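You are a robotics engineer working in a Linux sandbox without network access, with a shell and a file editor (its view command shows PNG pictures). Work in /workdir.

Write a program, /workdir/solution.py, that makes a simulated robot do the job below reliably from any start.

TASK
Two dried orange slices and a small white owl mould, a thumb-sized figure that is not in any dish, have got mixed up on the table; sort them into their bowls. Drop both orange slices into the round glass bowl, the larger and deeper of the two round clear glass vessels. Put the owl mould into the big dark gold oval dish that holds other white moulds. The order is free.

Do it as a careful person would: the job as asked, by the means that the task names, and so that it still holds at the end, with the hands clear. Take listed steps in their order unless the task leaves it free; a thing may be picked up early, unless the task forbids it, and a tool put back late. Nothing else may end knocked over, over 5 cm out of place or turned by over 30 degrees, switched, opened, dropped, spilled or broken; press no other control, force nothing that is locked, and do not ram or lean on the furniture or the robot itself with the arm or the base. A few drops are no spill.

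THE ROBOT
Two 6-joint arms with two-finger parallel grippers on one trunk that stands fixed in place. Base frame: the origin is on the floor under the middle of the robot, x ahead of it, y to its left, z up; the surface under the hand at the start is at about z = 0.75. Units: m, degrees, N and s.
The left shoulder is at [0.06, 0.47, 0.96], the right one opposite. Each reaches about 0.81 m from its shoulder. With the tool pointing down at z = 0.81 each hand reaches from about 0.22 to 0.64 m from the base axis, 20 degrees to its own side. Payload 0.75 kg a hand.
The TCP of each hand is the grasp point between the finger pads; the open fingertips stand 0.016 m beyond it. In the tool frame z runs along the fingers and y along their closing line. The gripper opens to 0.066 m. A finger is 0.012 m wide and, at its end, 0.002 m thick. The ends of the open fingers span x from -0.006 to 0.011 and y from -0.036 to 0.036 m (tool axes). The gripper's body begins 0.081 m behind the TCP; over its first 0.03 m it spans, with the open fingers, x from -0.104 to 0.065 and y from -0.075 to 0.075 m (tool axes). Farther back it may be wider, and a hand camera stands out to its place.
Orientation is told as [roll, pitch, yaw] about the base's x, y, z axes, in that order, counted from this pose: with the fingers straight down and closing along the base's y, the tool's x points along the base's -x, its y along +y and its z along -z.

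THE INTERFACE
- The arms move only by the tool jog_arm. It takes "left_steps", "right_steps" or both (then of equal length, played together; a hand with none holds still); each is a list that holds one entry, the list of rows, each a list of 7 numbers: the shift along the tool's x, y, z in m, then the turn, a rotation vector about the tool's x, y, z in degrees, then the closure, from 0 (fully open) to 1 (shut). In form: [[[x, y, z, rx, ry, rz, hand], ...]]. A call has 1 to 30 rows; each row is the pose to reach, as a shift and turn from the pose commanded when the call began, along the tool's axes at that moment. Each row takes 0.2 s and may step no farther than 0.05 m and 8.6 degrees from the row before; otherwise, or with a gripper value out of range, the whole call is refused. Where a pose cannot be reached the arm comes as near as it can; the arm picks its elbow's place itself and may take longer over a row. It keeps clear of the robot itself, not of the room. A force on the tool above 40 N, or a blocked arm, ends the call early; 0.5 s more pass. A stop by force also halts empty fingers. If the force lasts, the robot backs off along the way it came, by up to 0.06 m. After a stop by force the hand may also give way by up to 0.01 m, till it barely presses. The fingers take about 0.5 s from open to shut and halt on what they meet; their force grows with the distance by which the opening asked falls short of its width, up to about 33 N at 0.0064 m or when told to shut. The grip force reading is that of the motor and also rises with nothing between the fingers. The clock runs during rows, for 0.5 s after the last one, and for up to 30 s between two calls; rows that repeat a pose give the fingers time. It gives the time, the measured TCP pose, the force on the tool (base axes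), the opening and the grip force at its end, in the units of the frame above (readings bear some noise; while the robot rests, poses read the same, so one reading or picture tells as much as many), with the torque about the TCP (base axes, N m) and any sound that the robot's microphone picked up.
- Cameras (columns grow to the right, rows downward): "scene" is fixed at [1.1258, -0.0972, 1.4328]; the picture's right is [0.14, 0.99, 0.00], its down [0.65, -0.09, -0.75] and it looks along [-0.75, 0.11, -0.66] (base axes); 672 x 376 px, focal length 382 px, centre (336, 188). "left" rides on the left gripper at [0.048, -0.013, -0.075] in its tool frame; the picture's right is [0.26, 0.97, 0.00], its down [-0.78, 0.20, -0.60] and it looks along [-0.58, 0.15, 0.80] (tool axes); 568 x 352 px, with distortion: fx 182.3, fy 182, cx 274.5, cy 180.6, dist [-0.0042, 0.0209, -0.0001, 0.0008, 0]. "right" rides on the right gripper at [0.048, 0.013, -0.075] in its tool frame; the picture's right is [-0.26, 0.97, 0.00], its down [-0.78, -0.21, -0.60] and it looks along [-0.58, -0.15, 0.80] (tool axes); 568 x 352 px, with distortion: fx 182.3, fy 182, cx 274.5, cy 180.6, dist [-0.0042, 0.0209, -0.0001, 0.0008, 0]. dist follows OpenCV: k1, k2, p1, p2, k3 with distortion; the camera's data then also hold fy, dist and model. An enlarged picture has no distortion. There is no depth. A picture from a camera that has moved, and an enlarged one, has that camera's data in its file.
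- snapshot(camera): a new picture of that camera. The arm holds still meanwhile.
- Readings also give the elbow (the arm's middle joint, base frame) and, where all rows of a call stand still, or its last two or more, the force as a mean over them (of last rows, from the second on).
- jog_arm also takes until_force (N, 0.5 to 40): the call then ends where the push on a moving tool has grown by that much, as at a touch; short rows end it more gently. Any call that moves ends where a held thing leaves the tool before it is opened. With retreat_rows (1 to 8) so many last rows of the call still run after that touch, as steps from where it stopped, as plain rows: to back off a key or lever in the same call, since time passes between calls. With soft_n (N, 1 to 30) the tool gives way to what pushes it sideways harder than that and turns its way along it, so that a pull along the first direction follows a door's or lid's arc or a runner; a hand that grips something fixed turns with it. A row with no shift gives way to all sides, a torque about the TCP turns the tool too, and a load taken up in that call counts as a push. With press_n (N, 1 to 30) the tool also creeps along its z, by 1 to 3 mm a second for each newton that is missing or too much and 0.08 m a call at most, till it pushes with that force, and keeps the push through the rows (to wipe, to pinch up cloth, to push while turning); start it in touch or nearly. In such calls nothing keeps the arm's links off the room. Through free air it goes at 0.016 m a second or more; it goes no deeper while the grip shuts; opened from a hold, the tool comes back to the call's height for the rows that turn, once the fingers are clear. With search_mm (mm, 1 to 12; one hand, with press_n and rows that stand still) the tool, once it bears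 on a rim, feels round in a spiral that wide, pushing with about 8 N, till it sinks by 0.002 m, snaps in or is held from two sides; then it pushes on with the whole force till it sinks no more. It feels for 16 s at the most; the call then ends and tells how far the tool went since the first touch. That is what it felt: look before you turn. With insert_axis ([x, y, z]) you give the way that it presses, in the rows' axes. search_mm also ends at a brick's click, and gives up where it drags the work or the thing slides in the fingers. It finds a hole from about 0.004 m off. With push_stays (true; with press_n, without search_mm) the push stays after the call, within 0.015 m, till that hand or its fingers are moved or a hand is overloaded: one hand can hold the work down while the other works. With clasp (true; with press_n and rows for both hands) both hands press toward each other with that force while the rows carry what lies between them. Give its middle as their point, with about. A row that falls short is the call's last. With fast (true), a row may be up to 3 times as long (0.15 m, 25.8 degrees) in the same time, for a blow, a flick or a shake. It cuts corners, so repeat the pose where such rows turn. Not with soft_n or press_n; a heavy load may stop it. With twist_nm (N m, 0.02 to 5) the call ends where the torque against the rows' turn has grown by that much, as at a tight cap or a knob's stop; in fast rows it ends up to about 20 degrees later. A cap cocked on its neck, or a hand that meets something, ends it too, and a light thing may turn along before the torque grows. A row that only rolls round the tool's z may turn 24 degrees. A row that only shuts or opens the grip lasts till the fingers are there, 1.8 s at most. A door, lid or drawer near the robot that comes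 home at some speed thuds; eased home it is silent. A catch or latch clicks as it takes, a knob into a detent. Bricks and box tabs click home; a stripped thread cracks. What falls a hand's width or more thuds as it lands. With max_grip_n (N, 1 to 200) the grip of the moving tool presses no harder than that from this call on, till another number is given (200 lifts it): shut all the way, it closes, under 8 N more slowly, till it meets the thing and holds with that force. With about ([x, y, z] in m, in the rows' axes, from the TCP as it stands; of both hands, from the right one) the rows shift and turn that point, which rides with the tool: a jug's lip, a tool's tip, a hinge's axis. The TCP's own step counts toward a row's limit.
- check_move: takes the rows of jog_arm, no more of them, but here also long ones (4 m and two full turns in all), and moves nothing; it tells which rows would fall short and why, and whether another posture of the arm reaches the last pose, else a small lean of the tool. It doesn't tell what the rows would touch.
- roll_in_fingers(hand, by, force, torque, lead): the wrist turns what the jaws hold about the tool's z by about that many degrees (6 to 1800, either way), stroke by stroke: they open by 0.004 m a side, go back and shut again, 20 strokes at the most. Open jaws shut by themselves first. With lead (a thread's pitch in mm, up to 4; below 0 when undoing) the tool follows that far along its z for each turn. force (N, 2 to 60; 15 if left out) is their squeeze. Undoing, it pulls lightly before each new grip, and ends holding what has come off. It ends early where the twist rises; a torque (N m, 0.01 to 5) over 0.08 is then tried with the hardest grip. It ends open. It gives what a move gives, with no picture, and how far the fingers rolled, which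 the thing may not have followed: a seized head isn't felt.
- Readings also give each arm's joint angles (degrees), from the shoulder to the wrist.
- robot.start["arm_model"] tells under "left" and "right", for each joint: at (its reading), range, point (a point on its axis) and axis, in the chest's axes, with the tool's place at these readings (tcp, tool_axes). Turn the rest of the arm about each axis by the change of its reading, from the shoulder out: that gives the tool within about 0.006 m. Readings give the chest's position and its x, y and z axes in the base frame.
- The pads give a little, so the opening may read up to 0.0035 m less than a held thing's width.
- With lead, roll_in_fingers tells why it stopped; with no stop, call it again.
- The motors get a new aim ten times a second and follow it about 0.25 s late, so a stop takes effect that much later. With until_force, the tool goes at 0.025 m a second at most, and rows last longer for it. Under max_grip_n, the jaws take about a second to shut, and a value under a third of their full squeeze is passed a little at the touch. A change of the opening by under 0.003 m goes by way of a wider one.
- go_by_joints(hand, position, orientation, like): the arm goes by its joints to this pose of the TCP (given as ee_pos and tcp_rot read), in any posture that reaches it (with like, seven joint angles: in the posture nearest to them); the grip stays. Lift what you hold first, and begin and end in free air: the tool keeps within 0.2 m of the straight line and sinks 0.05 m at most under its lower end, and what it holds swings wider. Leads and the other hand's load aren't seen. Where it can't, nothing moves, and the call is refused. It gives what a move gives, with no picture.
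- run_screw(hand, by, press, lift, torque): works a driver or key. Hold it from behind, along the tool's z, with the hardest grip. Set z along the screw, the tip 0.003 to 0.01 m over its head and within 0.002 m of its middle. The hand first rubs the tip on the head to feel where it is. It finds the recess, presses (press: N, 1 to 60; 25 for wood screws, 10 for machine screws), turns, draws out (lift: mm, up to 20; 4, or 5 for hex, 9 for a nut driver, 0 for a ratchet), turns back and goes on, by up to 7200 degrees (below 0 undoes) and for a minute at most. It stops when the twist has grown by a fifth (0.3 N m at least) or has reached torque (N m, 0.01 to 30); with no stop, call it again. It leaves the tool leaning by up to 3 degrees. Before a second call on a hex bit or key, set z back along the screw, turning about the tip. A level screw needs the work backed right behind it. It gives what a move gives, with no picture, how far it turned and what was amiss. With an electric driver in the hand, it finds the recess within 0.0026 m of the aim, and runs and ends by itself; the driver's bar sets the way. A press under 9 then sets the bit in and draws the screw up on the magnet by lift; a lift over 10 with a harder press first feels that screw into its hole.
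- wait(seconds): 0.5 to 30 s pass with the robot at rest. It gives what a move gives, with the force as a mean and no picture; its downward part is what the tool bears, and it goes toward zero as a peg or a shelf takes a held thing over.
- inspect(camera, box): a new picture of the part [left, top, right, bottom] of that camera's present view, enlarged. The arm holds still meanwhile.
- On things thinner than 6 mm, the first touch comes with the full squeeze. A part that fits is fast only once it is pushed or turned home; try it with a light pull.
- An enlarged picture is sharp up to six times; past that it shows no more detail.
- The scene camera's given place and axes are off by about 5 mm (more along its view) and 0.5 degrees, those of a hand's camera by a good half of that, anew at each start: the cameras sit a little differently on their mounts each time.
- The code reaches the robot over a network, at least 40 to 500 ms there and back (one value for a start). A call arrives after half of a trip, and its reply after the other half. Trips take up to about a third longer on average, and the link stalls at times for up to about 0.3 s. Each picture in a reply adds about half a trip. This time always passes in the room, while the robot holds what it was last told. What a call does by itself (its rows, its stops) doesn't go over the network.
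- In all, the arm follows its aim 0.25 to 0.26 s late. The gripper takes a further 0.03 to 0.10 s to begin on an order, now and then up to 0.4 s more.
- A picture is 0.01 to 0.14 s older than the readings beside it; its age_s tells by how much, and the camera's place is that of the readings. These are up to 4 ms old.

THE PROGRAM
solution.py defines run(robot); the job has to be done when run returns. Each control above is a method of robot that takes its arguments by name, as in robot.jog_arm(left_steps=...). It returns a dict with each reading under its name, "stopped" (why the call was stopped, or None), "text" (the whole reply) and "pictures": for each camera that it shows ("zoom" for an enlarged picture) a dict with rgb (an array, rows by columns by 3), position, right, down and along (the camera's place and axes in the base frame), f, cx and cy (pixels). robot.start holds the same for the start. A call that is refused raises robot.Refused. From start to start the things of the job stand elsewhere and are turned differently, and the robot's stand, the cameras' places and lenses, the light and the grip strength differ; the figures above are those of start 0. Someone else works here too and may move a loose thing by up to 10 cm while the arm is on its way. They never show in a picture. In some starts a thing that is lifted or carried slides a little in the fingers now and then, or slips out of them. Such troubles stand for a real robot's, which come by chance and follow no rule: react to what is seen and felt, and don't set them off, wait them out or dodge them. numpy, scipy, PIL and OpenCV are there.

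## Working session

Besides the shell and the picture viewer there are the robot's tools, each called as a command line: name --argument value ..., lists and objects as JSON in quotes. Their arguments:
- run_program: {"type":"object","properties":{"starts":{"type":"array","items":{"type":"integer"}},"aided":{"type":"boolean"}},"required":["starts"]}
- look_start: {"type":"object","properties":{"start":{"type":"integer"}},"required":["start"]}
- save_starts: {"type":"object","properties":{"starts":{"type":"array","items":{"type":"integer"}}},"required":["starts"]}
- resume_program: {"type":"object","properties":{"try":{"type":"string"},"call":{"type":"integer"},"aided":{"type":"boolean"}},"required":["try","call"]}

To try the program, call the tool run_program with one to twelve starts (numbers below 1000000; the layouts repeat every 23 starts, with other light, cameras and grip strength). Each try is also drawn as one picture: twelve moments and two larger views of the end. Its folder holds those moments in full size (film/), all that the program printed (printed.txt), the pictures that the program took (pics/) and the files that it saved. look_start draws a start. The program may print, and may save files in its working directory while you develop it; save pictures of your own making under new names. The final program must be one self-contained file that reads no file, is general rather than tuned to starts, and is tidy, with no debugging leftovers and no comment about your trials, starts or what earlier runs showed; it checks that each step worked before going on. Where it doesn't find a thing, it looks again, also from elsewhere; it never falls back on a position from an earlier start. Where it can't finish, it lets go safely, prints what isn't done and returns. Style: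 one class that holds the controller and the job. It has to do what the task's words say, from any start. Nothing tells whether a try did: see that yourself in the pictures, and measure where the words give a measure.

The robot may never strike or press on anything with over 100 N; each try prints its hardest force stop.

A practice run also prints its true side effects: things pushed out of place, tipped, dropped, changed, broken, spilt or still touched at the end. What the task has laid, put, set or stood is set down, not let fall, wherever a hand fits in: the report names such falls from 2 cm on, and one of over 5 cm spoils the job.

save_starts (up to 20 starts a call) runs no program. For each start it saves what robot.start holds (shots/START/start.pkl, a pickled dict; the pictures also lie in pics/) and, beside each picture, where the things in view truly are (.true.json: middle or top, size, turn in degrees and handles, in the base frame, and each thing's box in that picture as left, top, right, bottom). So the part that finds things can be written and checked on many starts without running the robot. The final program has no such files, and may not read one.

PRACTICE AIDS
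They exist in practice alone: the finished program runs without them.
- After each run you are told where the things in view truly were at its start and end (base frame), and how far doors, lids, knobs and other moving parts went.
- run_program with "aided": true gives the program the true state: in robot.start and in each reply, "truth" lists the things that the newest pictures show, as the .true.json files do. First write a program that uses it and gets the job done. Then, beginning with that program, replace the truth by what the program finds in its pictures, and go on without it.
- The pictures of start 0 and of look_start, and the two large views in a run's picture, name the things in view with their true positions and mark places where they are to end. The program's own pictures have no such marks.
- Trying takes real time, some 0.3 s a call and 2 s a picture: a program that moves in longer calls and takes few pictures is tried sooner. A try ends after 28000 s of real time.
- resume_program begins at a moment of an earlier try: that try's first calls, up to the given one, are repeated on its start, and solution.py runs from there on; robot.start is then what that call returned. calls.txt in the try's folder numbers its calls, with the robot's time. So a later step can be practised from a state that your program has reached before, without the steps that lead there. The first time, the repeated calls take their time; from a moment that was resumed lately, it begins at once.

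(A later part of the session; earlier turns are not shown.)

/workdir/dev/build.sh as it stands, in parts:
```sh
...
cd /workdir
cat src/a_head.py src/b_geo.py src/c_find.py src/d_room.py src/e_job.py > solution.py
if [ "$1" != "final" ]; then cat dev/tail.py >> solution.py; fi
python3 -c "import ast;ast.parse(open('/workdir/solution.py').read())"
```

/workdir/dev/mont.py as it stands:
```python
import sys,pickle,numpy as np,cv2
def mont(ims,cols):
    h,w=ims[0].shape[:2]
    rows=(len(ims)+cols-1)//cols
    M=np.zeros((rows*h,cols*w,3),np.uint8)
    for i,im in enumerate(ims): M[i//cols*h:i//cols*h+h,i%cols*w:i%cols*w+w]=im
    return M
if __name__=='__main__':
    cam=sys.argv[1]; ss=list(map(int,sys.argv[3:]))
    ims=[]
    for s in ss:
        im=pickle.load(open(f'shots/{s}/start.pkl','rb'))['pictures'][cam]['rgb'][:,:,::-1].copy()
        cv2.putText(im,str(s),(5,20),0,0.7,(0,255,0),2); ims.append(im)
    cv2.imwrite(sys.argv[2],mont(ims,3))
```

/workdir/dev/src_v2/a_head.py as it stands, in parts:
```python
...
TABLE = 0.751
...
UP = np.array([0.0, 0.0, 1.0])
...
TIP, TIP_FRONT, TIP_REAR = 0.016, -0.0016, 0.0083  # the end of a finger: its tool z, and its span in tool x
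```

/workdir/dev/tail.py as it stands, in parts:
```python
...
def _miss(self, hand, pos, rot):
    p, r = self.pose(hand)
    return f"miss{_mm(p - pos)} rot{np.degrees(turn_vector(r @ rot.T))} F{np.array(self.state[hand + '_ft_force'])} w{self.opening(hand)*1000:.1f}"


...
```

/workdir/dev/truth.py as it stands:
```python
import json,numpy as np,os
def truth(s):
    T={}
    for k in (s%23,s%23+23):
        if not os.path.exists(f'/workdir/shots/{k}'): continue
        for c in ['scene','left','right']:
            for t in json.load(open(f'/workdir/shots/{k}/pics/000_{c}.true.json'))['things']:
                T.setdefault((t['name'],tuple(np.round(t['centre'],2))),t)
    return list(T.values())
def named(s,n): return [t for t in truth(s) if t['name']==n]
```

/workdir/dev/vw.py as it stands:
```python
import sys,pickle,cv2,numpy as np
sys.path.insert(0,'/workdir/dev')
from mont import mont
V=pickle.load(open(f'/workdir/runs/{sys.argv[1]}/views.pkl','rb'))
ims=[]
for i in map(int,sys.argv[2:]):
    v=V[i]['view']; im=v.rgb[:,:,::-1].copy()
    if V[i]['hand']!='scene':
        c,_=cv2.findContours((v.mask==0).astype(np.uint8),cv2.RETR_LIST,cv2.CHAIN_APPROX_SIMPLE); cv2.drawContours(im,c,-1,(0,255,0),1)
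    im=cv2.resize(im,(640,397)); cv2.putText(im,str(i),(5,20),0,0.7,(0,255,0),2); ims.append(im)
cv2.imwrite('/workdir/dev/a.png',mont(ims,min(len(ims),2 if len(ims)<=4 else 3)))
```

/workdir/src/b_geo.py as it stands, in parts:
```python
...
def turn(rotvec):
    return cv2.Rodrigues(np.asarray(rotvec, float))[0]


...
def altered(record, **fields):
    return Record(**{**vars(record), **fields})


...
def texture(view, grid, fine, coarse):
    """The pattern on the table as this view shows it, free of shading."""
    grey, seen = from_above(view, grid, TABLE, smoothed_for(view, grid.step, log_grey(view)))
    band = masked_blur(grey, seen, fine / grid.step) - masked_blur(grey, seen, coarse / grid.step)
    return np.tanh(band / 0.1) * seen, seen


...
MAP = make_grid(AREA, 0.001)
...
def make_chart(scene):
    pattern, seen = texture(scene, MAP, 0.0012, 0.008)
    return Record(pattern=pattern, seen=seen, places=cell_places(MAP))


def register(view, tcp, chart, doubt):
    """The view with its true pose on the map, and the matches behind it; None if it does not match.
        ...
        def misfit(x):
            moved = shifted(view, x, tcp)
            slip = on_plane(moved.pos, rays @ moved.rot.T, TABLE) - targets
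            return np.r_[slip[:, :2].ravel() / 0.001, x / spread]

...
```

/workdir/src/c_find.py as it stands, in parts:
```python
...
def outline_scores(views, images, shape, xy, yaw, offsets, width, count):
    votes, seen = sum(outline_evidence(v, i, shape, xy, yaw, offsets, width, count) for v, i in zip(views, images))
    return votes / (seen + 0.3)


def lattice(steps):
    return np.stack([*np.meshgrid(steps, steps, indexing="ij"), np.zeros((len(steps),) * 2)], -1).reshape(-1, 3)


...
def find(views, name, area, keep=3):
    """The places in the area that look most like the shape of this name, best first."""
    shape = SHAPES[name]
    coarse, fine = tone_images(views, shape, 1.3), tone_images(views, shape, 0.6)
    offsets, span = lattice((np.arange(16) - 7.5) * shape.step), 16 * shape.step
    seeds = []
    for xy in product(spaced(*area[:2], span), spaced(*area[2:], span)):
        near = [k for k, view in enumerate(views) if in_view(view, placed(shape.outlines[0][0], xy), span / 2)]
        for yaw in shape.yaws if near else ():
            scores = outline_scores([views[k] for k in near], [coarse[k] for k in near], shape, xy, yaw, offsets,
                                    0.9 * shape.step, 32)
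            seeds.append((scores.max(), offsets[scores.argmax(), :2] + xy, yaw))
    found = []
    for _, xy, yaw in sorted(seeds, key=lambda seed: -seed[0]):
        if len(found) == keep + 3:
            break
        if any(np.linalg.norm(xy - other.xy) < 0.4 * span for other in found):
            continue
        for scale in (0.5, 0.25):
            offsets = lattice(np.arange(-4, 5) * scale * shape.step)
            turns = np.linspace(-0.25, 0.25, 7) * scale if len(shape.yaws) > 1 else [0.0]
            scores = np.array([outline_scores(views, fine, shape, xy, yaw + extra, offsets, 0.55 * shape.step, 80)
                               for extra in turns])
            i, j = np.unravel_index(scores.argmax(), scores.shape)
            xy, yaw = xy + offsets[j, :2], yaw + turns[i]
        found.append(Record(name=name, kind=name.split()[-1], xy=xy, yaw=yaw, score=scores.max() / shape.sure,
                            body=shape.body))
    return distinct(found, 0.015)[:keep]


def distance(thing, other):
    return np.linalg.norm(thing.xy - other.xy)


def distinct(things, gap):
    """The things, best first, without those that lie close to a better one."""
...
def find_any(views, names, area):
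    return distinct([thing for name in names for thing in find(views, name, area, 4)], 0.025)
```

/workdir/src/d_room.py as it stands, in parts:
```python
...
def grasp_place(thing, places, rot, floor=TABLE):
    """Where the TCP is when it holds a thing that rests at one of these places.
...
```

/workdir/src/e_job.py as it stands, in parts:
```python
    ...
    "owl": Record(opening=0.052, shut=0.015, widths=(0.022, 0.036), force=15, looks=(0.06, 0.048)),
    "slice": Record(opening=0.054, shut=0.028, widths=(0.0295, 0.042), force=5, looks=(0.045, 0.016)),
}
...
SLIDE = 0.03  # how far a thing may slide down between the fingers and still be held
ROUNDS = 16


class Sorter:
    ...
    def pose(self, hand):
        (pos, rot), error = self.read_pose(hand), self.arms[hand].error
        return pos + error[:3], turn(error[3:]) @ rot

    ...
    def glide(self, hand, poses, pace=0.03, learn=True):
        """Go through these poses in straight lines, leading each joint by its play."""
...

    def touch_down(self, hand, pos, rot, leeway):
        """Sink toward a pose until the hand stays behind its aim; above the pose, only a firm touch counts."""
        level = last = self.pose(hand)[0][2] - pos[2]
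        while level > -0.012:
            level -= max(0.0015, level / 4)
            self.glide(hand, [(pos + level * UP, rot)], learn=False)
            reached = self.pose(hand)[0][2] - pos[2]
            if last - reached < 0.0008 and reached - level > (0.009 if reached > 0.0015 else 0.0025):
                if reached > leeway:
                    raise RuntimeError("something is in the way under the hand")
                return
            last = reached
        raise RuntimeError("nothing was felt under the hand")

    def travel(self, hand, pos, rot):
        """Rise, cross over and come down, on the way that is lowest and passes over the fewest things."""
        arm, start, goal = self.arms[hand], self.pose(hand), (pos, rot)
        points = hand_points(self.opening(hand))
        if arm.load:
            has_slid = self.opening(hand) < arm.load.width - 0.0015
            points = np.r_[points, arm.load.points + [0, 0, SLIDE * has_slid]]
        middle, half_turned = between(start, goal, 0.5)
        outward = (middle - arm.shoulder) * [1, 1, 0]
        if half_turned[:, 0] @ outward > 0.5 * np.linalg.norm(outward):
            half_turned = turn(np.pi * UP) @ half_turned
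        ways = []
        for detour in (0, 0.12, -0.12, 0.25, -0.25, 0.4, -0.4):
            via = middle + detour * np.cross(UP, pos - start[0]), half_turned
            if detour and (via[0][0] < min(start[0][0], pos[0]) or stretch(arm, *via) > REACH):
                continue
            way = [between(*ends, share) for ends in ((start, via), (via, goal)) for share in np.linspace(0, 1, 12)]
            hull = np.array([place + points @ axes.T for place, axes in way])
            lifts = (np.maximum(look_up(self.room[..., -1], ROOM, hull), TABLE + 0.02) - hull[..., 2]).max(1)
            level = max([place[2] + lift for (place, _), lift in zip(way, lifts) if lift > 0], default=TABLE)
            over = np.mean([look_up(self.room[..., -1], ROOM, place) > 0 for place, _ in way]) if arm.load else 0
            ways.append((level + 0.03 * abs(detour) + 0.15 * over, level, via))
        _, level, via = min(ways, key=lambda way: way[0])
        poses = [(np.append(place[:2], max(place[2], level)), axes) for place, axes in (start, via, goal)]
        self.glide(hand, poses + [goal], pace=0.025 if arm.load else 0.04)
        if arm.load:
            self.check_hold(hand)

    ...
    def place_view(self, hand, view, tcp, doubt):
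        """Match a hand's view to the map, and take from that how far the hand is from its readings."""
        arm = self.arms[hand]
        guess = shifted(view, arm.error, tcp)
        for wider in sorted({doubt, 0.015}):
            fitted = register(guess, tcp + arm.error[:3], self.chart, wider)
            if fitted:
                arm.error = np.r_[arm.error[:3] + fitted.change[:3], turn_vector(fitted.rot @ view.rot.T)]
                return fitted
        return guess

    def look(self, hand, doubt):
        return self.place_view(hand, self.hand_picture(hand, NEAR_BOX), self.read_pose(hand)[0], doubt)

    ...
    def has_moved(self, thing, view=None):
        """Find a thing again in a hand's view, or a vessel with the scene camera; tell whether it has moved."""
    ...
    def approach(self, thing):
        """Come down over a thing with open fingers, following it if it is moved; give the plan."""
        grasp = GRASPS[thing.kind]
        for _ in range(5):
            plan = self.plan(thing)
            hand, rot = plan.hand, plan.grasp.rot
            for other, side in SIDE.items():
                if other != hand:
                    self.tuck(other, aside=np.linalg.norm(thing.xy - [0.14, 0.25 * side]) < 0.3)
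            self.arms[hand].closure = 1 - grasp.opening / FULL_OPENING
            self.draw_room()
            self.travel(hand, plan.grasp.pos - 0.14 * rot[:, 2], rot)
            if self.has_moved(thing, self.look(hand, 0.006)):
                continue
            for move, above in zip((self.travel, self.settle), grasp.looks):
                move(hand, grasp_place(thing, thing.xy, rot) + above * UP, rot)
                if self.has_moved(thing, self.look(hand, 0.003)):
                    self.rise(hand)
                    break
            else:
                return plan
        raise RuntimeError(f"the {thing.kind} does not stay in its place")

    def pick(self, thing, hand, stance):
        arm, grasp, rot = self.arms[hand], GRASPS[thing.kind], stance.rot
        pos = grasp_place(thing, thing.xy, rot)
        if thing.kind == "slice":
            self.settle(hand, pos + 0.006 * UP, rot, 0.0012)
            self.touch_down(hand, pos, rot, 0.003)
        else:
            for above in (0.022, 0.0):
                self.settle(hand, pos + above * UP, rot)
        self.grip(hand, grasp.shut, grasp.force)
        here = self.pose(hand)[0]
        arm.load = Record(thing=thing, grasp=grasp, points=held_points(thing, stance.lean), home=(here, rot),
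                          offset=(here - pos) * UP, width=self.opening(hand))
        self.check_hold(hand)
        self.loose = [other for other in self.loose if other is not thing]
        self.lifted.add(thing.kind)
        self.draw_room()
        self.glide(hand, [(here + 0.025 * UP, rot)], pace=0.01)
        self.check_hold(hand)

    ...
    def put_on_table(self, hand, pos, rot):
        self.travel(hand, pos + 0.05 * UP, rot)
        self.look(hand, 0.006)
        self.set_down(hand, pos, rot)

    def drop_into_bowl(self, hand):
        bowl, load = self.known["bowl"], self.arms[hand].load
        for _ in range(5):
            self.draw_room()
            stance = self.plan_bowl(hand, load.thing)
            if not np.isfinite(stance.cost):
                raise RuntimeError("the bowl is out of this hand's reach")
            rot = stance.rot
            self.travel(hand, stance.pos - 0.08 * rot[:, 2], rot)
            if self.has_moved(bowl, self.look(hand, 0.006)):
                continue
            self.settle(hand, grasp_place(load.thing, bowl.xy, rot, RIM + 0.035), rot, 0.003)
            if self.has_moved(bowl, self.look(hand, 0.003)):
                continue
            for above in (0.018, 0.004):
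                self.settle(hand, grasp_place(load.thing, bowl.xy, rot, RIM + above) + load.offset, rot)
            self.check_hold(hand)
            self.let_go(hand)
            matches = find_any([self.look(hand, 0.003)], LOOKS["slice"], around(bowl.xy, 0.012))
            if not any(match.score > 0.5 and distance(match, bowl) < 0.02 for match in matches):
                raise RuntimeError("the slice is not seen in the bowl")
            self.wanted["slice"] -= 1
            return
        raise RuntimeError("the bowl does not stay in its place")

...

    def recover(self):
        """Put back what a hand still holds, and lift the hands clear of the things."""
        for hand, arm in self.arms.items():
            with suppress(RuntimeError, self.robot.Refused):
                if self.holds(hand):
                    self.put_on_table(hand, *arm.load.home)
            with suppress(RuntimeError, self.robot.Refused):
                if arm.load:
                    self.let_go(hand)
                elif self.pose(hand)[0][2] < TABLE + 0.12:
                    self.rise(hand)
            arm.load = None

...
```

```bash
cd /workdir && sed -n '/^\[ 72/,/^\[ 99/p' runs/016_start4/dev_log.txt | sed 's/ cpu.*//; s/  */ /g' | cut -c1-150 | grep -v STOCK;  sed -n '/^\[ 70/,/^\[ 80/p' runs/016_start2/dev_log.txt | sed 's/ cpu.*//; s/  */ /g' | cut -c1-150; sed -n '/^\[164/,/^\[181/p' runs/016_start8/dev_log.txt | sed 's/ cpu.*//; s/  */ /g' | cut -c1-150
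```

```text
[ 72 119.6] PLAN small_slice(230,-134 y0 s1.60) right pos[ 234. -131.9 767. ] lean-10 gap3 cost7.3 head33 -> pos[ 276.9 -226.3 843. ] lean0 gap22 cost
[ 73 127.8] travel right [ 254.5 -118.8 904.9] miss[ 3.4 -0.7 1.2] rot[ 0.5 -0.3 -0.1] F[ -8.1 -12.2 0.1] w54.0
[ 74 127.8] view 12 right n 54 err [-1.3 1.8 -6.3] [-1.7 -3.2 0.2]
[ 74 127.8] spot small_slice(230,-134 y0 s1.60) small_slice(230,-134 y0 s1.51)
[ 75 130.7] travel right [ 233.5 -131.4 812. ] miss[-3.7 -1.7 -2.9] rot[-0.2 0.3 0.2] F[2.1 2.8 5.7] w54.0
[ 76 130.7] view 13 right n 51 err [-0.7 -0.2 -5.1] [-1.2 -2.9 0.8]
[ 76 130.7] spot small_slice(230,-134 y0 s1.60) small_slice(230,-134 y0 s1.54)
[ 77 132.7] settle [ 233.5 -131.9 783. ] miss[-0.3 -0.3 -0.9] rot[-0.1 0.2 -0.2] F[ -6.7 -10.3 3.8] w54.0
[ 78 132.7] view 14 right n 39 err [-1.7 1.5 -8.5] [-3. -2.3 2.5]
[ 78 132.7] spot small_slice(227,-134 y0 s1.60) small_slice(227,-134 y0 s1.30)
[ 81 136.8] settle [ 231. -130.9 773. ] miss[-0.6 0.1 -0.7] rot[ 0.1 -0.3 0.3] F[ 7.4 13.3 -7.8] w54.0
[ 82 138.0] sink miss[2.3 0.9 0.4] rot[ 0.1 -0. 0.4] F[ -7.3 -10.1 3.8] w54.0
[ 83 139.1] sink miss[ 1.7 0.3 -0.7] rot[-0. -0. 0.] F[2.7 2.5 4.7] w54.0
[ 84 140.3] sink miss[ 1.4 -0.1 0.2] rot[-0. -0. 0.] F[1.8 2.9 6. ] w54.0
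[ 85 141.5] sink miss[ 1.2 -0.6 -1. ] rot[-0.1 0.1 -0.1] F[1.5 1.2 4.6] w54.0
[ 86 142.6] sink miss[ 0.5 0. -1. ] rot[-0.1 -0.1 -0.5] F[-0.3 -0.7 4.6] w54.0
[ 87 143.8] sink miss[-0.1 0.2 0.6] rot[0. 0.1 0.1] F[-0.9 -0.8 5.2] w54.0
[ 88 144.9] sink miss[0.3 0.3 0.9] rot[0.2 0. 0.1] F[ 1.8 3. 11.4] w54.0
[ 89 146.1] sink miss[0.4 0.4 2.2] rot[ 0.3 -0.1 -0. ] F[ 3. 3.9 16. ] w54.1
[ 90 147.3] sink miss[0.5 0.5 3.7] rot[ 0.3 -0.1 -0. ] F[-1.9 -1.1 18.8] w53.7
[ 90 147.3] touch [ 231. -130.9 767. ] miss[ 0.5 0.5 -4.5] rot[ 0.3 -0.1 -0. ] F[-1.9 -1.1 18.8] w53.7
[ 91 150.5] grip 0.028 w34.6 f7.2
[ 91 150.5] hold w34.6 f7.2
[ 92 152.8] hold w32.5 f3.0
[ 93 157.2] hold w32.0 f2.7
[ 93 157.2] travel right [ 276.9 -226.3 923. ] miss[-1. 0.6 4.1] rot[ 0.6 -0.3 0.1] F[8.5 9.9 0.5] w32.0
[ 94 157.2] view 15 right n 38 err [-1.7 -1.4 -9.9] [-1.3 -3.3 0.8]
[ 94 157.2] spot bowl(273,-225 y0 s1.66) bowl(273,-225 y0 s2.21)
[ 95 159.6] settle [ 275. -222.5 874. ] miss[ 1.1 0.4 -0.1] rot[ 0.1 -0.2 0.5] F[0.3 1.4 6.8] w32.0
[ 96 159.6] view 16 right n 83 err [ 0.3 -0.3 -9.8] [-1.6 -3.6 0.1]
[ 96 159.6] spot bowl(275,-224 y0 s1.66) bowl(275,-224 y0 s1.84)
[ 97 161.7] settle [ 276.9 -221.4 851.9] miss[ 0.9 -0.2 0.5] rot[-0. -0.2 -0.2] F[1.3 2.2 5.8] w32.0
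[ 98 163.1] !! glide RuntimeError('the right arm was stopped: stopped in row 4 (right hand): the held thing left the tool; the commanded pose is now t
[ 98 163.1] !! settle RuntimeError('the right arm was stopped: stopped in row 4 (right hand): the held thing left the tool; the commanded pose is now 
[ 98 163.1] !! drop_into_bowl RuntimeError('the right arm was stopped: stopped in row 4 (right hand): the held thing left the tool; the commanded pose
[ 99 164.8] grip 0.0418 w41.8 f0.0
[ 70 140.3] settle [248.6 -70.5 773. ] miss[1.1 0.3 0.3] rot[ 0.3 -0.3 -0.1] F[-5.2 -9.4 5. ] w53.8
[ 71 141.4] sink miss[-0.1 0.4 -0.4] rot[ 0.2 -0.1 0.1] F[-5.4 -9.8 3.9] w53.8
[ 72 142.6] sink miss[-0.8 0.1 -1.1] rot[ 0. -0.1 0.2] F[ -5.4 -12.6 4.6] w53.8
[ 73 143.8] sink miss[ 0.6 -0.5 -1.3] rot[-0.1 0.2 -0. ] F[ -9.1 -15.4 3.6] w53.8
[ 74 144.9] sink miss[-0. -1. -0.9] rot[-0. 0.2 -0.1] F[ 7.4 12.5 7.6] w54.2
[ 75 146.1] sink miss[ 0.3 -0.1 0.6] rot[-0.2 0.1 0.1] F[ -8.3 -17.3 6.1] w54.2
[ 76 147.3] sink miss[ 0.4 -0.1 1.9] rot[-0.2 -0. -0. ] F[ 1.2 1.7 10.9] w54.2
[ 77 148.4] sink miss[0.5 0.1 3.2] rot[-0.1 -0.1 -0.3] F[ 6.1 5.2 14.5] w54.3
[ 77 148.4] touch [248.6 -70.5 767. ] miss[ 0.5 0.1 -1.1] rot[-0.1 -0.1 -0.3] F[ 6.1 5.2 14.5] w54.3
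[ 78 152.4] grip 0.028 w38.8 f2.0
[ 78 152.4] hold w38.8 f2.0
[ 79 154.2] hold w34.9 f2.2
[ 80 160.0] hold w34.9 f2.3
[164 371.5] hold w34.2 f3.7
[165 376.6] hold w34.2 f3.2
[165 376.6] travel right [ 413.6 -147. 923. ] miss[3.5 3.2 8.5] rot[ 1. -1.5 -0.3] F[13.8 13.8 -1.6] w34.2
[166 376.6] view 34 right n 65 err [ 0.2 -4.4 -7.4] [2.2 0.8 1.7]
[166 376.6] spot bowl(410,-156 y0 s1.70) MOVED bowl(410,-156 y0 s1.79)
[167 379.8] hold w34.2 f3.7
[167 379.8] travel right [ 412.9 -154.2 923. ] miss[-2. -3.3 0.5] rot[-0.2 0.4 0.4] F[-13.7 -12.6 -4. ] w34.2
[168 379.8] view 35 right n 72 err [ 2.3 2.7 -1.5] [1.2 2. 0.8]
[168 379.8] spot bowl(411,-151 y0 s1.70) bowl(411,-151 y0 s2.22) bowl(394,-174 y0 s0.34)
[169 383.2] settle [ 413.6 -148.9 874. ] miss[ 1. -1.6 -0.4] rot[-0.2 0.1 -0.4] F[4.1 2.6 6. ] w34.2
[170 383.2] view 36 right n 87 err [ 2. 2.3 -1.1] [1.1 1.9 0.6]
[170 383.2] spot bowl(398,-155 y0 s1.70) MOVED bowl(398,-155 y0 s1.11)
[171 386.8] hold w34.2 f3.4
[171 386.8] travel right [ 400.8 -152.6 923. ] miss[ 1.7 -0.3 2.7] rot[ 0.4 -0.1 0.1] F[ 0.9 0.9 -6.5] w34.2
[172 386.8] view 37 right n 87 err [ 1. 3.2 -1.7] [0.9 1.7 0.7]
[172 386.8] spot bowl(410,-151 y0 s1.70) MOVED bowl(410,-151 y0 s2.05) bowl(381,-160 y0 s0.43)
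[173 390.0] hold w34.2 f3.3
[173 390.0] travel right [ 412.9 -148.9 923. ] miss[1.6 0.1 0.4] rot[0.1 0. 0.1] F[-14.2 -11.7 -4. ] w34.2
[174 390.0] view 38 right n 76 err [ 1.6 2.9 -1.4] [1. 1.8 0.8]
[174 390.0] spot bowl(411,-151 y0 s1.70) bowl(411,-151 y0 s2.18)
[175 393.3] settle [ 413.2 -148.9 874. ] miss[-1.5 1. 2. ] rot[ 0.5 -0.1 0.1] F[3.3 3. 6.4] w34.2
[176 393.3] view 39 right n 92 err [ 1.8 2.9 -1.3] [0.9 1.8 0.6]
[176 393.3] spot bowl(411,-151 y0 s1.70) bowl(411,-151 y0 s1.79)
[177 395.9] settle [ 413.2 -148.5 856.3] miss[-0.4 1.3 -0.6] rot[-0.1 0.2 -0. ] F[4.2 2.5 4.6] w34.2
[178 397.6] settle [ 413.2 -148.5 842.3] miss[-0.6 0.4 1.5] rot[-0. 0.1 -0. ] F[2.7 2.9 5.9] w34.2
[178 397.6] hold w34.2 f3.0
[179 400.1] grip 0.0482 w48.3 f0.1
[181 402.7] view 40 right n 79 err [ 1. 3.5 -2. ] [0.9 1.6 0.7]
```

```bash
cd /workdir && cat > dev/sink.py <<'E'
import sys,re
for r in sys.argv[1:]:
    seq=[]
    for l in open(f'/workdir/runs/{r}/dev_log.txt'):
        g=lambda k:[float(x) for x in re.search(k+r'\[([^\]]*)\]',l).group(1).split()]
        if ' sink ' in l: seq.append(f"{g('miss')[2]:+.1f}/{g('F')[2]:.0f}")
        elif ' touch [' in l: print(r,g('touch '),'end',g('miss'),' '.join(seq)); seq=[]
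        elif '!! touch' in l: print(r,'FAIL',' '.join(seq)); seq=[]
E
python3 dev/sink.py 016_start4 016_start2 016_start8; python3 dev/vw.py 016_start8 34 35 36 39; cp dev/a.png dev/b.png; python3 dev/vw.py 016_start4 13 14
```

```text
016_start4 [541.2, 187.0, 775.2] end [-0.3, -2.3, -0.2] -2.4/3 -1.8/4 +1.4/2 -1.2/3 +2.5/-2 +5.0/-2 -0.8/5 -0.7/-5 +1.0/-3 +2.9/-4 +1.1/6 +2.4/9 +3.7/11
016_start4 [231.0, -130.9, 767.0] end [0.5, 0.5, -4.5] +0.4/4 -0.7/5 +0.2/6 -1.0/5 -1.0/5 +0.6/5 +0.9/11 +2.2/16 +3.7/19
016_start4 [291.0, 25.9, 768.4] end [1.1, 0.6, -1.3] -0.8/6 -1.3/4 -0.7/5 +0.1/6 +1.7/7 +3.1/8
016_start2 [601.1, 133.0, 775.8] end [2.3, -2.7, 2.0] +1.9/5 +0.5/5 +1.3/4 +0.0/4 -0.3/5 -1.0/5 +0.5/4 +1.4/6 +0.3/5 +1.6/4 +3.1/6 +4.3/8 +5.8/9 +7.3/10 +8.8/10 +10.2/11
016_start2 [248.6, -70.5, 767.0] end [0.5, 0.1, -1.1] -0.4/4 -1.1/5 -1.3/4 -0.9/8 +0.6/6 +1.9/11 +3.2/14
016_start2 [253.3, -142.9, 767.0] end [1.4, 0.7, -0.9] -0.4/6 -0.8/6 -1.2/6 +0.1/4 +0.8/4 +2.1/12 +3.4/16
016_start8 [703.1, 226.7, 780.4] end [0.6, -0.1, -1.7] +0.1/5 +0.1/4 -1.5/5 +1.8/5 +1.9/5 +2.1/6 -0.8/4 +0.1/5 +0.5/4 +0.4/5 +0.1/4 +0.9/4 +2.1/6 +3.6/7
016_start8 [408.8, 183.6, 767.8] end [1.4, 0.1, 0.0] -0.3/5 +0.4/6 +0.3/5 +0.9/5 +1.9/10 +3.4/14
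016_start8 [411.7, 18.9, 767.7] end [1.5, -1.0, -0.8] +0.5/3 -2.5/4 +2.4/4 -1.8/5 -0.4/3 -5.3/3 -2.1/4 +0.1/4 +0.7/5 +0.2/4 +1.6/4 +1.8/6 +3.2/6
016_start8 [415.3, 19.3, 768.4] end [-0.4, 0.6, -0.3] +1.5/4 +2.4/4 +2.3/5 +2.7/5 +3.5/6
016_start8 [361.6, -40.4, 767.0] end [0.3, 0.4, -0.9] +0.2/-5 +1.5/4 -0.1/4 -0.1/2 +1.0/5 +1.1/5 +2.5/6 +3.9/8
```

View /workdir/dev/b.png

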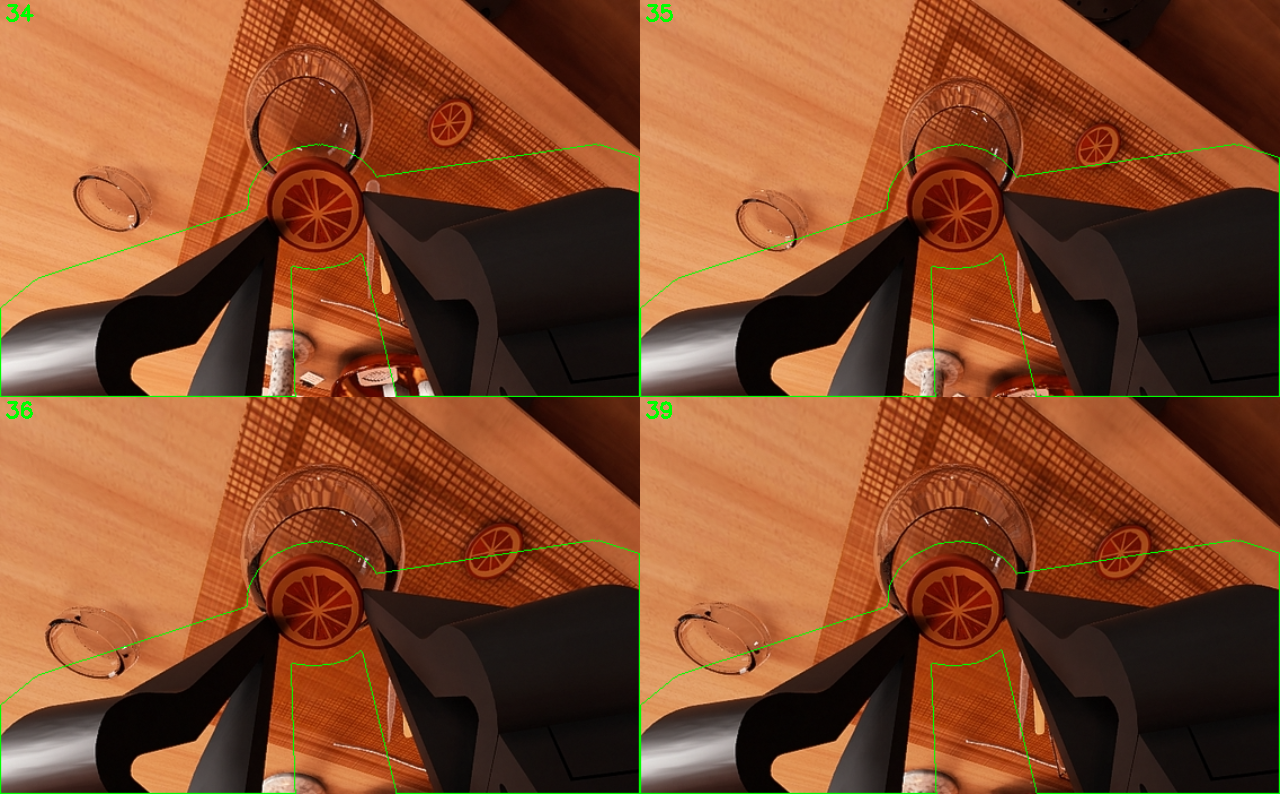

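View /workdir/dev/a.png

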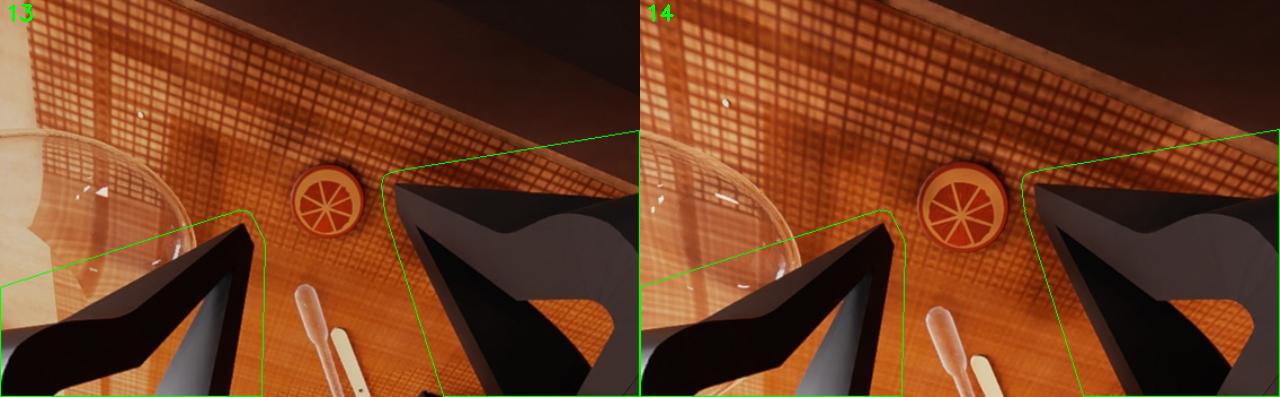

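```bash
cd /workdir && cat > dev/dv.py <<'E'
import re,glob,sys,numpy as np
np.set_printoptions(precision=1,suppress=True,linewidth=200)
R={}
for f in sorted(sum([glob.glob(f'/workdir/runs/{a}*/dev_log.txt') for a in sys.argv[1:]],[])):
    prev=None;k=0
    for l in open(f):
        if 'PLAN' in l or ' grip ' in l or 'STOCK' in l or 'SURVEY' in l or 'MOVED' in l: prev=None; k=0; tag='bowl' if ' grip ' in l else 'pick' if 'PLAN' in l else None
        m=re.search(r'view (\d+) \w+ n (\d+) err \[([^\]]*)\] \[([^\]]*)\]',l)
        if m and tag:
            e=np.array((m.group(3)+' '+m.group(4)).split(),float)
            if prev is not None: R.setdefault((tag,k),[]).append((np.linalg.norm((e-prev)[:3]),np.linalg.norm((e-prev)[3:]),int(m.group(2)),f.split('/')[3]+':'+m.group(1)))
            prev=e;k+=1
for k,v in R.items():
    a=np.array([x[:3] for x in v]); print(k,len(v),'mm',np.percentile(a[:,0],[50,75,90,100]),'deg',np.percentile(a[:,1],[50,75,90,100]),'n',np.percentile(a[:,2],[0,10,50]),[(round(x[0],1),round(x[1],1),x[2],x[3]) for x in sorted(v)[-4:]])
E
python3 dev/dv.py 012 013 016 | sed 's/np.float64//g'
```

```text
Traceback (most recent call last):
  File "/workdir/dev/dv.py", line 9, in <module>
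    if m and tag:
             ^^^
NameError: name 'tag' is not defined
```

```bash
cd /workdir && sed -i 's/prev=None;k=0$/prev=None;k=0;tag=None/' dev/dv.py && python3 dev/dv.py 012 013 016 | sed 's/np.float64//g'
```

```text
('pick', 1) 57 mm [1.6 2.4 4.4 7.8] deg [0.6 0.8 1.4 2.7] n [  0.   56.8 100. ] [((6.0), (1.7), 70, '012_start0:27'), ((7.3), (2.4), 83, '012_start0:14'), ((7.7), (2.0), 72, '012_start0:11'), ((7.8), (2.7), 65, '012_start0:37')]
('pick', 2) 44 mm [0.5 1.  2.2 4.3] deg [0.3 0.4 1.  3.5] n [17.  35.9 73. ] [((3.5), (3.3), 17, '013_start4:123'), ((3.6), (3.5), 17, '013_start4:133'), ((3.9), (2.5), 39, '016_start4:14'), ((4.3), (2.5), 85, '013_start1:9')]
('bowl', 1) 19 mm [1.7 3.  5.7 8.7] deg [0.4 0.7 1.7 1.8] n [49.  54.8 78. ] [((4.3), (1.7), 57, '013_start7:34'), ((5.6), (1.5), 68, '016_start8:52'), ((6.1), (1.8), 49, '013_start8:45'), ((8.7), (1.7), 74, '013_start8:33')]
```

```bash
cd /workdir && cat > dev/rg.py <<'E'
exec(open('/workdir/dev/load.py').read())
cv2.setNumThreads(1)
np.set_printoptions(precision=1)
def agreement(view, chart):
    pattern, seen = texture(view, MAP, 0.0012, 0.008)
    seen &= chart.seen & (np.linalg.norm(chart.places - view.pos[:2], axis=2) < 1.3 * (view.pos[2] - TABLE) + 0.02)
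    return np.corrcoef(pattern[seen], chart.pattern[seen])[0, 1]
def cases(run):
    V=pickle.load(open(f'/workdir/runs/{run}/views.pkl','rb')); S=[v['view'] for v in V if v['hand']=='scene']
    for i,e in enumerate(V):
        v=e['view']
        if e['hand']=='scene':
            if v.rgb.shape[1]>=S[0].rgb.shape[1]-8: chart=make_chart(altered(v,pos=S[1].pos,rot=S[1].rot))
            continue
        if v.lens[0,0]>300 or not hasattr(v,'change'): continue
        tcp=e['pose'][0]; back=turn(-v.change[3:])
        guess=altered(v,pos=tcp-v.change[:3]+back@(v.pos-tcp),rot=back@v.rot)
        yield i,e,guess,tcp-v.change[:3],chart
if __name__=='__main__':
  for run in sys.argv[1:]:
    for i,e,g,tcp,chart in cases(run):
        C=[register(g,tcp,chart,d) for d in (0.001,0.003,0.006,0.015)]
        A=[agreement(c,chart) if c else 0 for c in C]; b=C[int(np.argmax(A))]; u=e['view']
        d=lambda c:f"{np.linalg.norm((c.change-b.change)[:3])*1000:.1f}/{np.degrees(np.linalg.norm((c.change-b.change)[3:])):.1f}" if c else '-'
        if np.linalg.norm((u.change-b.change)[:3])>0.0015:
            print(run,i,f"h{(u.pos[2]-TABLE)*1000:.0f} used {agreement(u,chart):.2f} {d(u)} |",' '.join(f"{a:.2f}:{d(c)}" for a,c in zip(A,C)),'guess',f"{agreement(g,chart):.2f}",b.change[:3]*1000,np.degrees(b.change[3:]),flush=True)
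E
(python3 dev/rg.py 016_start4 016_start8 016_start2 > dev/o1.txt &  python3 dev/rg.py 013_start1 013_start7 013_start8 > dev/o2.txt; wait); cat dev/o1.txt dev/o2.txt
```

```text
016_start4 12 h235 used 0.35 4.9/1.4 | 0.26:4.5/2.2 0.33:6.1/1.7 0.35:4.9/1.4 0.37:0.0/0.0 guess 0.22 [-5.1  1.2 -2.3] [-1.8 -1.1  0.4]
016_start4 13 h141 used 0.33 8.4/4.4 | 0.32:8.1/4.4 0.33:8.4/4.4 0.00:- 0.33:0.0/0.0 guess 0.31 [ 1.3  2.9 -5.5] [-3.1  2.9  1.4]
016_start4 15 h247 used 0.16 13.9/3.3 | 0.12:14.5/5.0 0.18:18.9/5.1 0.16:13.9/3.3 0.20:0.0/0.0 guess 0.15 [ -6.5  -8.1 -12.6] [ 2.5 -4.2 -1.5]
016_start4 16 h197 used 0.08 5.3/1.9 | 0.21:5.5/1.5 0.08:5.3/1.9 0.21:0.0/0.0 0.16:6.2/1.8 guess 0.15 [ 3.7 -3.6  1.8] [ 1.   0.8 -0. ]
016_start4 26 h97 used 0.25 5.0/4.9 | 0.26:4.9/4.7 0.25:5.0/4.9 0.25:4.9/4.9 0.37:0.0/0.0 guess 0.26 [-0.5  3.7 -2.5] [-1.8  4.   1.9]
016_start4 27 h239 used 0.16 8.2/2.1 | 0.14:3.6/0.8 0.21:0.0/0.0 0.16:8.2/2.1 0.16:10.6/1.8 guess 0.02 [ 1.5 -0.7 -3. ] [-0.8  0.6  0.2]
016_start4 28 h201 used 0.06 1.8/0.5 | 0.06:1.5/0.4 0.06:1.8/0.5 0.06:0.0/0.0 0.06:0.2/0.1 guess 0.04 [ 0.4 -1.7  1.3] [0.1 0.1 0.3]
016_start4 30 h236 used 0.17 12.9/2.6 | 0.16:14.3/2.9 0.17:12.9/2.6 0.17:14.6/3.1 0.42:0.0/0.0 guess 0.12 [  1.8 -10.4   9.1] [1.6 2.2 0.5]
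016_start8 19 h127 used 0.46 1.5/1.2 | 0.49:0.0/0.0 0.46:1.5/1.2 0.46:1.4/1.2 0.47:0.8/0.7 guess 0.38 [1.9 1.6 0.6] [0.2 0.5 0.1]
016_start8 33 h100 used 0.49 7.1/6.9 | 0.50:7.2/6.9 0.49:7.1/6.9 0.49:7.1/6.9 0.62:0.0/0.0 guess 0.49 [-1.8 -5.5 -3.5] [ 3.1 -4.8  3.7]
016_start8 51 h248 used 0.44 1.7/0.5 | 0.00:- 0.45:0.0/0.0 0.44:1.7/0.5 0.00:- guess 0.40 [-4.3  0.2 -0.8] [ 0.4 -0.4  0.4]
016_start8 52 h206 used 0.36 6.7/2.2 | 0.42:2.0/0.8 0.36:6.7/2.2 0.42:0.0/0.0 0.30:10.2/3.4 guess 0.40 [-0.6  2.4  0.7] [-0.8 -0.3 -0.2]
016_start2 7 h220 used 0.54 3.0/1.0 | 0.00:- 0.54:3.0/1.0 0.54:3.0/1.0 0.55:0.0/0.0 guess 0.11 [-1.1 -1.9 -3.4] [-1.8  1.3 -1.6]
016_start2 19 h233 used 0.60 2.1/0.7 | 0.62:0.9/0.3 0.63:0.4/0.1 0.60:2.1/0.7 0.63:0.0/0.0 guess 0.30 [-0.1  2.3  1.2] [-0.1  0.9 -0.1]
013_start1 8 h154 used 0.43 4.6/2.7 | 0.42:4.3/2.7 0.43:4.6/2.7 0.44:0.0/0.0 0.39:3.0/1.4 guess 0.41 [ 2.5 -2.7 -1.3] [ 2.4  1.2 -0.3]
013_start1 9 h142 used 0.40 4.7/2.5 | 0.41:0.0/0.0 0.40:4.7/2.5 0.39:5.1/2.5 0.40:4.7/2.8 guess 0.40 [0.1 0.2 0.4] [-0.   0.   0.1]
013_start7 7 h217 used 0.44 2.3/0.8 | 0.44:3.0/1.0 0.46:0.0/0.0 0.44:2.3/0.8 0.44:2.7/0.9 guess 0.42 [-4.9  1.7 -1. ] [-0.6 -1.6  0.4]
013_start7 8 h140 used 0.40 1.7/0.7 | 0.41:1.6/0.7 0.40:1.7/0.7 0.41:0.0/0.0 0.41:1.2/0.8 guess 0.40 [-0.9 -0.3  0.9] [ 0.3 -0.8  0.1]
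013_start7 34 h200 used 0.34 4.4/1.5 | 0.25:3.5/1.9 0.34:4.4/1.5 0.36:0.0/0.0 0.32:8.4/3.0 guess 0.30 [0.3 4.2 0.6] [-1.7  0.8 -0.3]
013_start8 31 h94 used 0.44 8.1/5.2 | 0.44:8.1/5.1 0.44:8.1/5.2 0.45:7.6/5.8 0.52:0.0/0.0 guess 0.44 [ 0.3 -4.6 -6.5] [-0.9 -5.   0.9]
013_start8 32 h242 used 0.54 8.7/1.7 | 0.51:4.4/0.9 0.57:0.0/0.0 0.54:8.7/1.7 0.57:0.6/0.1 guess 0.46 [-0.   2.5 -1.1] [ 1.1 -0.4  0.6]
013_start8 45 h200 used 0.28 5.9/2.0 | 0.38:0.8/0.3 0.28:5.9/2.0 0.38:0.0/0.0 0.00:- guess 0.36 [-0.1  0.6  0.9] [-0.4 -0.1 -0.2]
```

```bash
cd /workdir && cat > dev/sub.py <<'E'
def sub(fn, pairs):
    s=open(fn).read()
    for a,b in pairs:
        assert s.count(a)==1,(fn,a[:60],s.count(a))
        s=s.replace(a,b)
    open(fn,'w').write(s)
def between(fn,a,b):
    s=open(fn).read(); return s[s.index(a):s.index(b)]
E
python3 - <<'E'
exec(open('/workdir/dev/sub.py').read())
sub('src/c_find.py',[
(between('src/c_find.py','    found = []\n','def distance'),
'''    starts = []
    for _, xy, yaw in sorted(seeds, key=lambda seed: -seed[0]):
        if len(starts) < keep + 3 and all(np.linalg.norm(xy - other) > 0.4 * span for other, _ in starts):
            starts.append((xy, yaw))
    found = []
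    for xy, yaw in starts + [(np.reshape(area, (2, 2)).mean(1), 0.0)]:
        for scale in (0.5, 0.25):
            offsets = lattice(np.arange(-4, 5) * scale * shape.step)
            turns = np.linspace(-0.25, 0.25, 7) * scale if len(shape.yaws) > 1 else [0.0]
            scores = np.array([outline_scores(views, fine, shape, xy, yaw + extra, offsets, 0.55 * shape.step, 80)
                               for extra in turns])
            i, j = np.unravel_index(scores.argmax(), scores.shape)
            xy, yaw = xy + offsets[j, :2], yaw + turns[i]
        found.append(Record(name=name, kind=name.split()[-1], xy=xy, yaw=yaw, score=scores.max() / shape.sure,
                            body=shape.body))
    return distinct(found, 0.015)[:keep]


''')])
sub('src/b_geo.py',[("return np.r_[slip[:, :2].ravel() / 0.001, x / spread]","return np.r_[slip[:, :2].ravel() / 0.0015, x / spread]")])
sub('src/e_job.py',[
(between('src/e_job.py','    def touch_down','    def travel'),
'''    def touch_down(self, hand, pos, rot, leeway):
        """Sink toward a pose until the hand is pushed back or stays behind; above it, only a firm touch counts."""
        level = last = self.pose(hand)[0][2] - pos[2]
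        forces = []
        while level > -0.012:
            level -= max(0.001, level / 4)
            self.glide(hand, [(pos + level * UP, rot)], learn=False)
            reached, force = self.pose(hand)[0][2] - pos[2], self.state[hand + "_mean force"][2]
            push = force - np.percentile(forces, 75) if len(forces) > 2 and reached > level else 0
            lag = reached - level if last - reached < 0.0006 else 0
            if max(push / 3, lag / 0.0025) > np.interp(reached, [0.001, 0.005], [1, 3.5]):
                if reached > leeway:
                    raise RuntimeError("something is in the way under the hand")
                return
            last = reached
            forces.append(force)
        raise RuntimeError("nothing was felt under the hand")

'''),
("for wider in sorted({doubt, 0.015}):","for wider in (doubt, 0.015) if doubt == FRESH_DOUBT else (doubt,):"),
("ROUNDS = 16\n","FRESH_DOUBT = 0.006  # how far off a hand may show the table after a long way\nROUNDS = 16\n"),
("opening=0.054, shut=0.028","opening=0.05, shut=0.028"),
('''            if self.has_moved(thing, self.look(hand, 0.006)):
                continue
            for move, above in zip((self.travel, self.settle), grasp.looks):
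                move(hand, grasp_place(thing, thing.xy, rot) + above * UP, rot)
                if self.has_moved(thing, self.look(hand, 0.003)):
''','''            if self.has_moved(thing, self.look(hand, FRESH_DOUBT)):
                continue
            for move, above, doubt in zip((self.travel, self.settle), grasp.looks, (0.002, 0.001)):
                move(hand, grasp_place(thing, thing.xy, rot) + above * UP, rot)
                if self.has_moved(thing, self.look(hand, doubt)):
'''),
("self.touch_down(hand, pos, rot, 0.003)","self.touch_down(hand, pos, rot, 0.005)"),
("        self.look(hand, 0.006)\n","        self.look(hand, 0.003)\n"),
("self.has_moved(bowl, self.look(hand, 0.003))","self.has_moved(bowl, self.look(hand, 0.001))"),
("self.has_moved(bowl, self.look(hand, 0.006))","self.has_moved(bowl, self.look(hand, 0.002))"),
("find_any([self.look(hand, 0.003)]","find_any([self.look(hand, 0.001)]"),
('''                    self.put_on_table(hand, *arm.load.home)
''','''                    self.put_on_table(hand, *arm.load.home)
                elif arm.load and self.is_over_bowl(hand) and arm.load.thing.kind == "slice":
                    self.wanted["slice"] -= 1
'''),
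('''    def recover(self):
        """Put back what a hand still holds, and lift the hands clear of the things."""
''','''    def is_over_bowl(self, hand):
        pos, rot = self.pose(hand)
        return np.linalg.norm((pos + TIP * rot[:, 2])[:2] - self.known["bowl"].xy) < 0.02

    def recover(self):
        """Put back what a hand still holds, count a slice that has slipped into the bowl, and lift the hands."""
'''),
("elif arm.load and self.is_over_bowl(hand) and arm.load.thing.kind == \"slice\":","elif arm.load and arm.load.thing.kind == \"slice\" and self.is_over_bowl(hand):"),
])
sub('dev/tail.py',[("F{np.array(self.state[hand + '_ft_force'])}","F{np.array(self.state.get(hand + '_mean force', self.state[hand + '_ft_force']))}")])
E
dev/build.sh && awk 'length>120{print FILENAME": "FNR}' src/*
```

```text
(no output)
```

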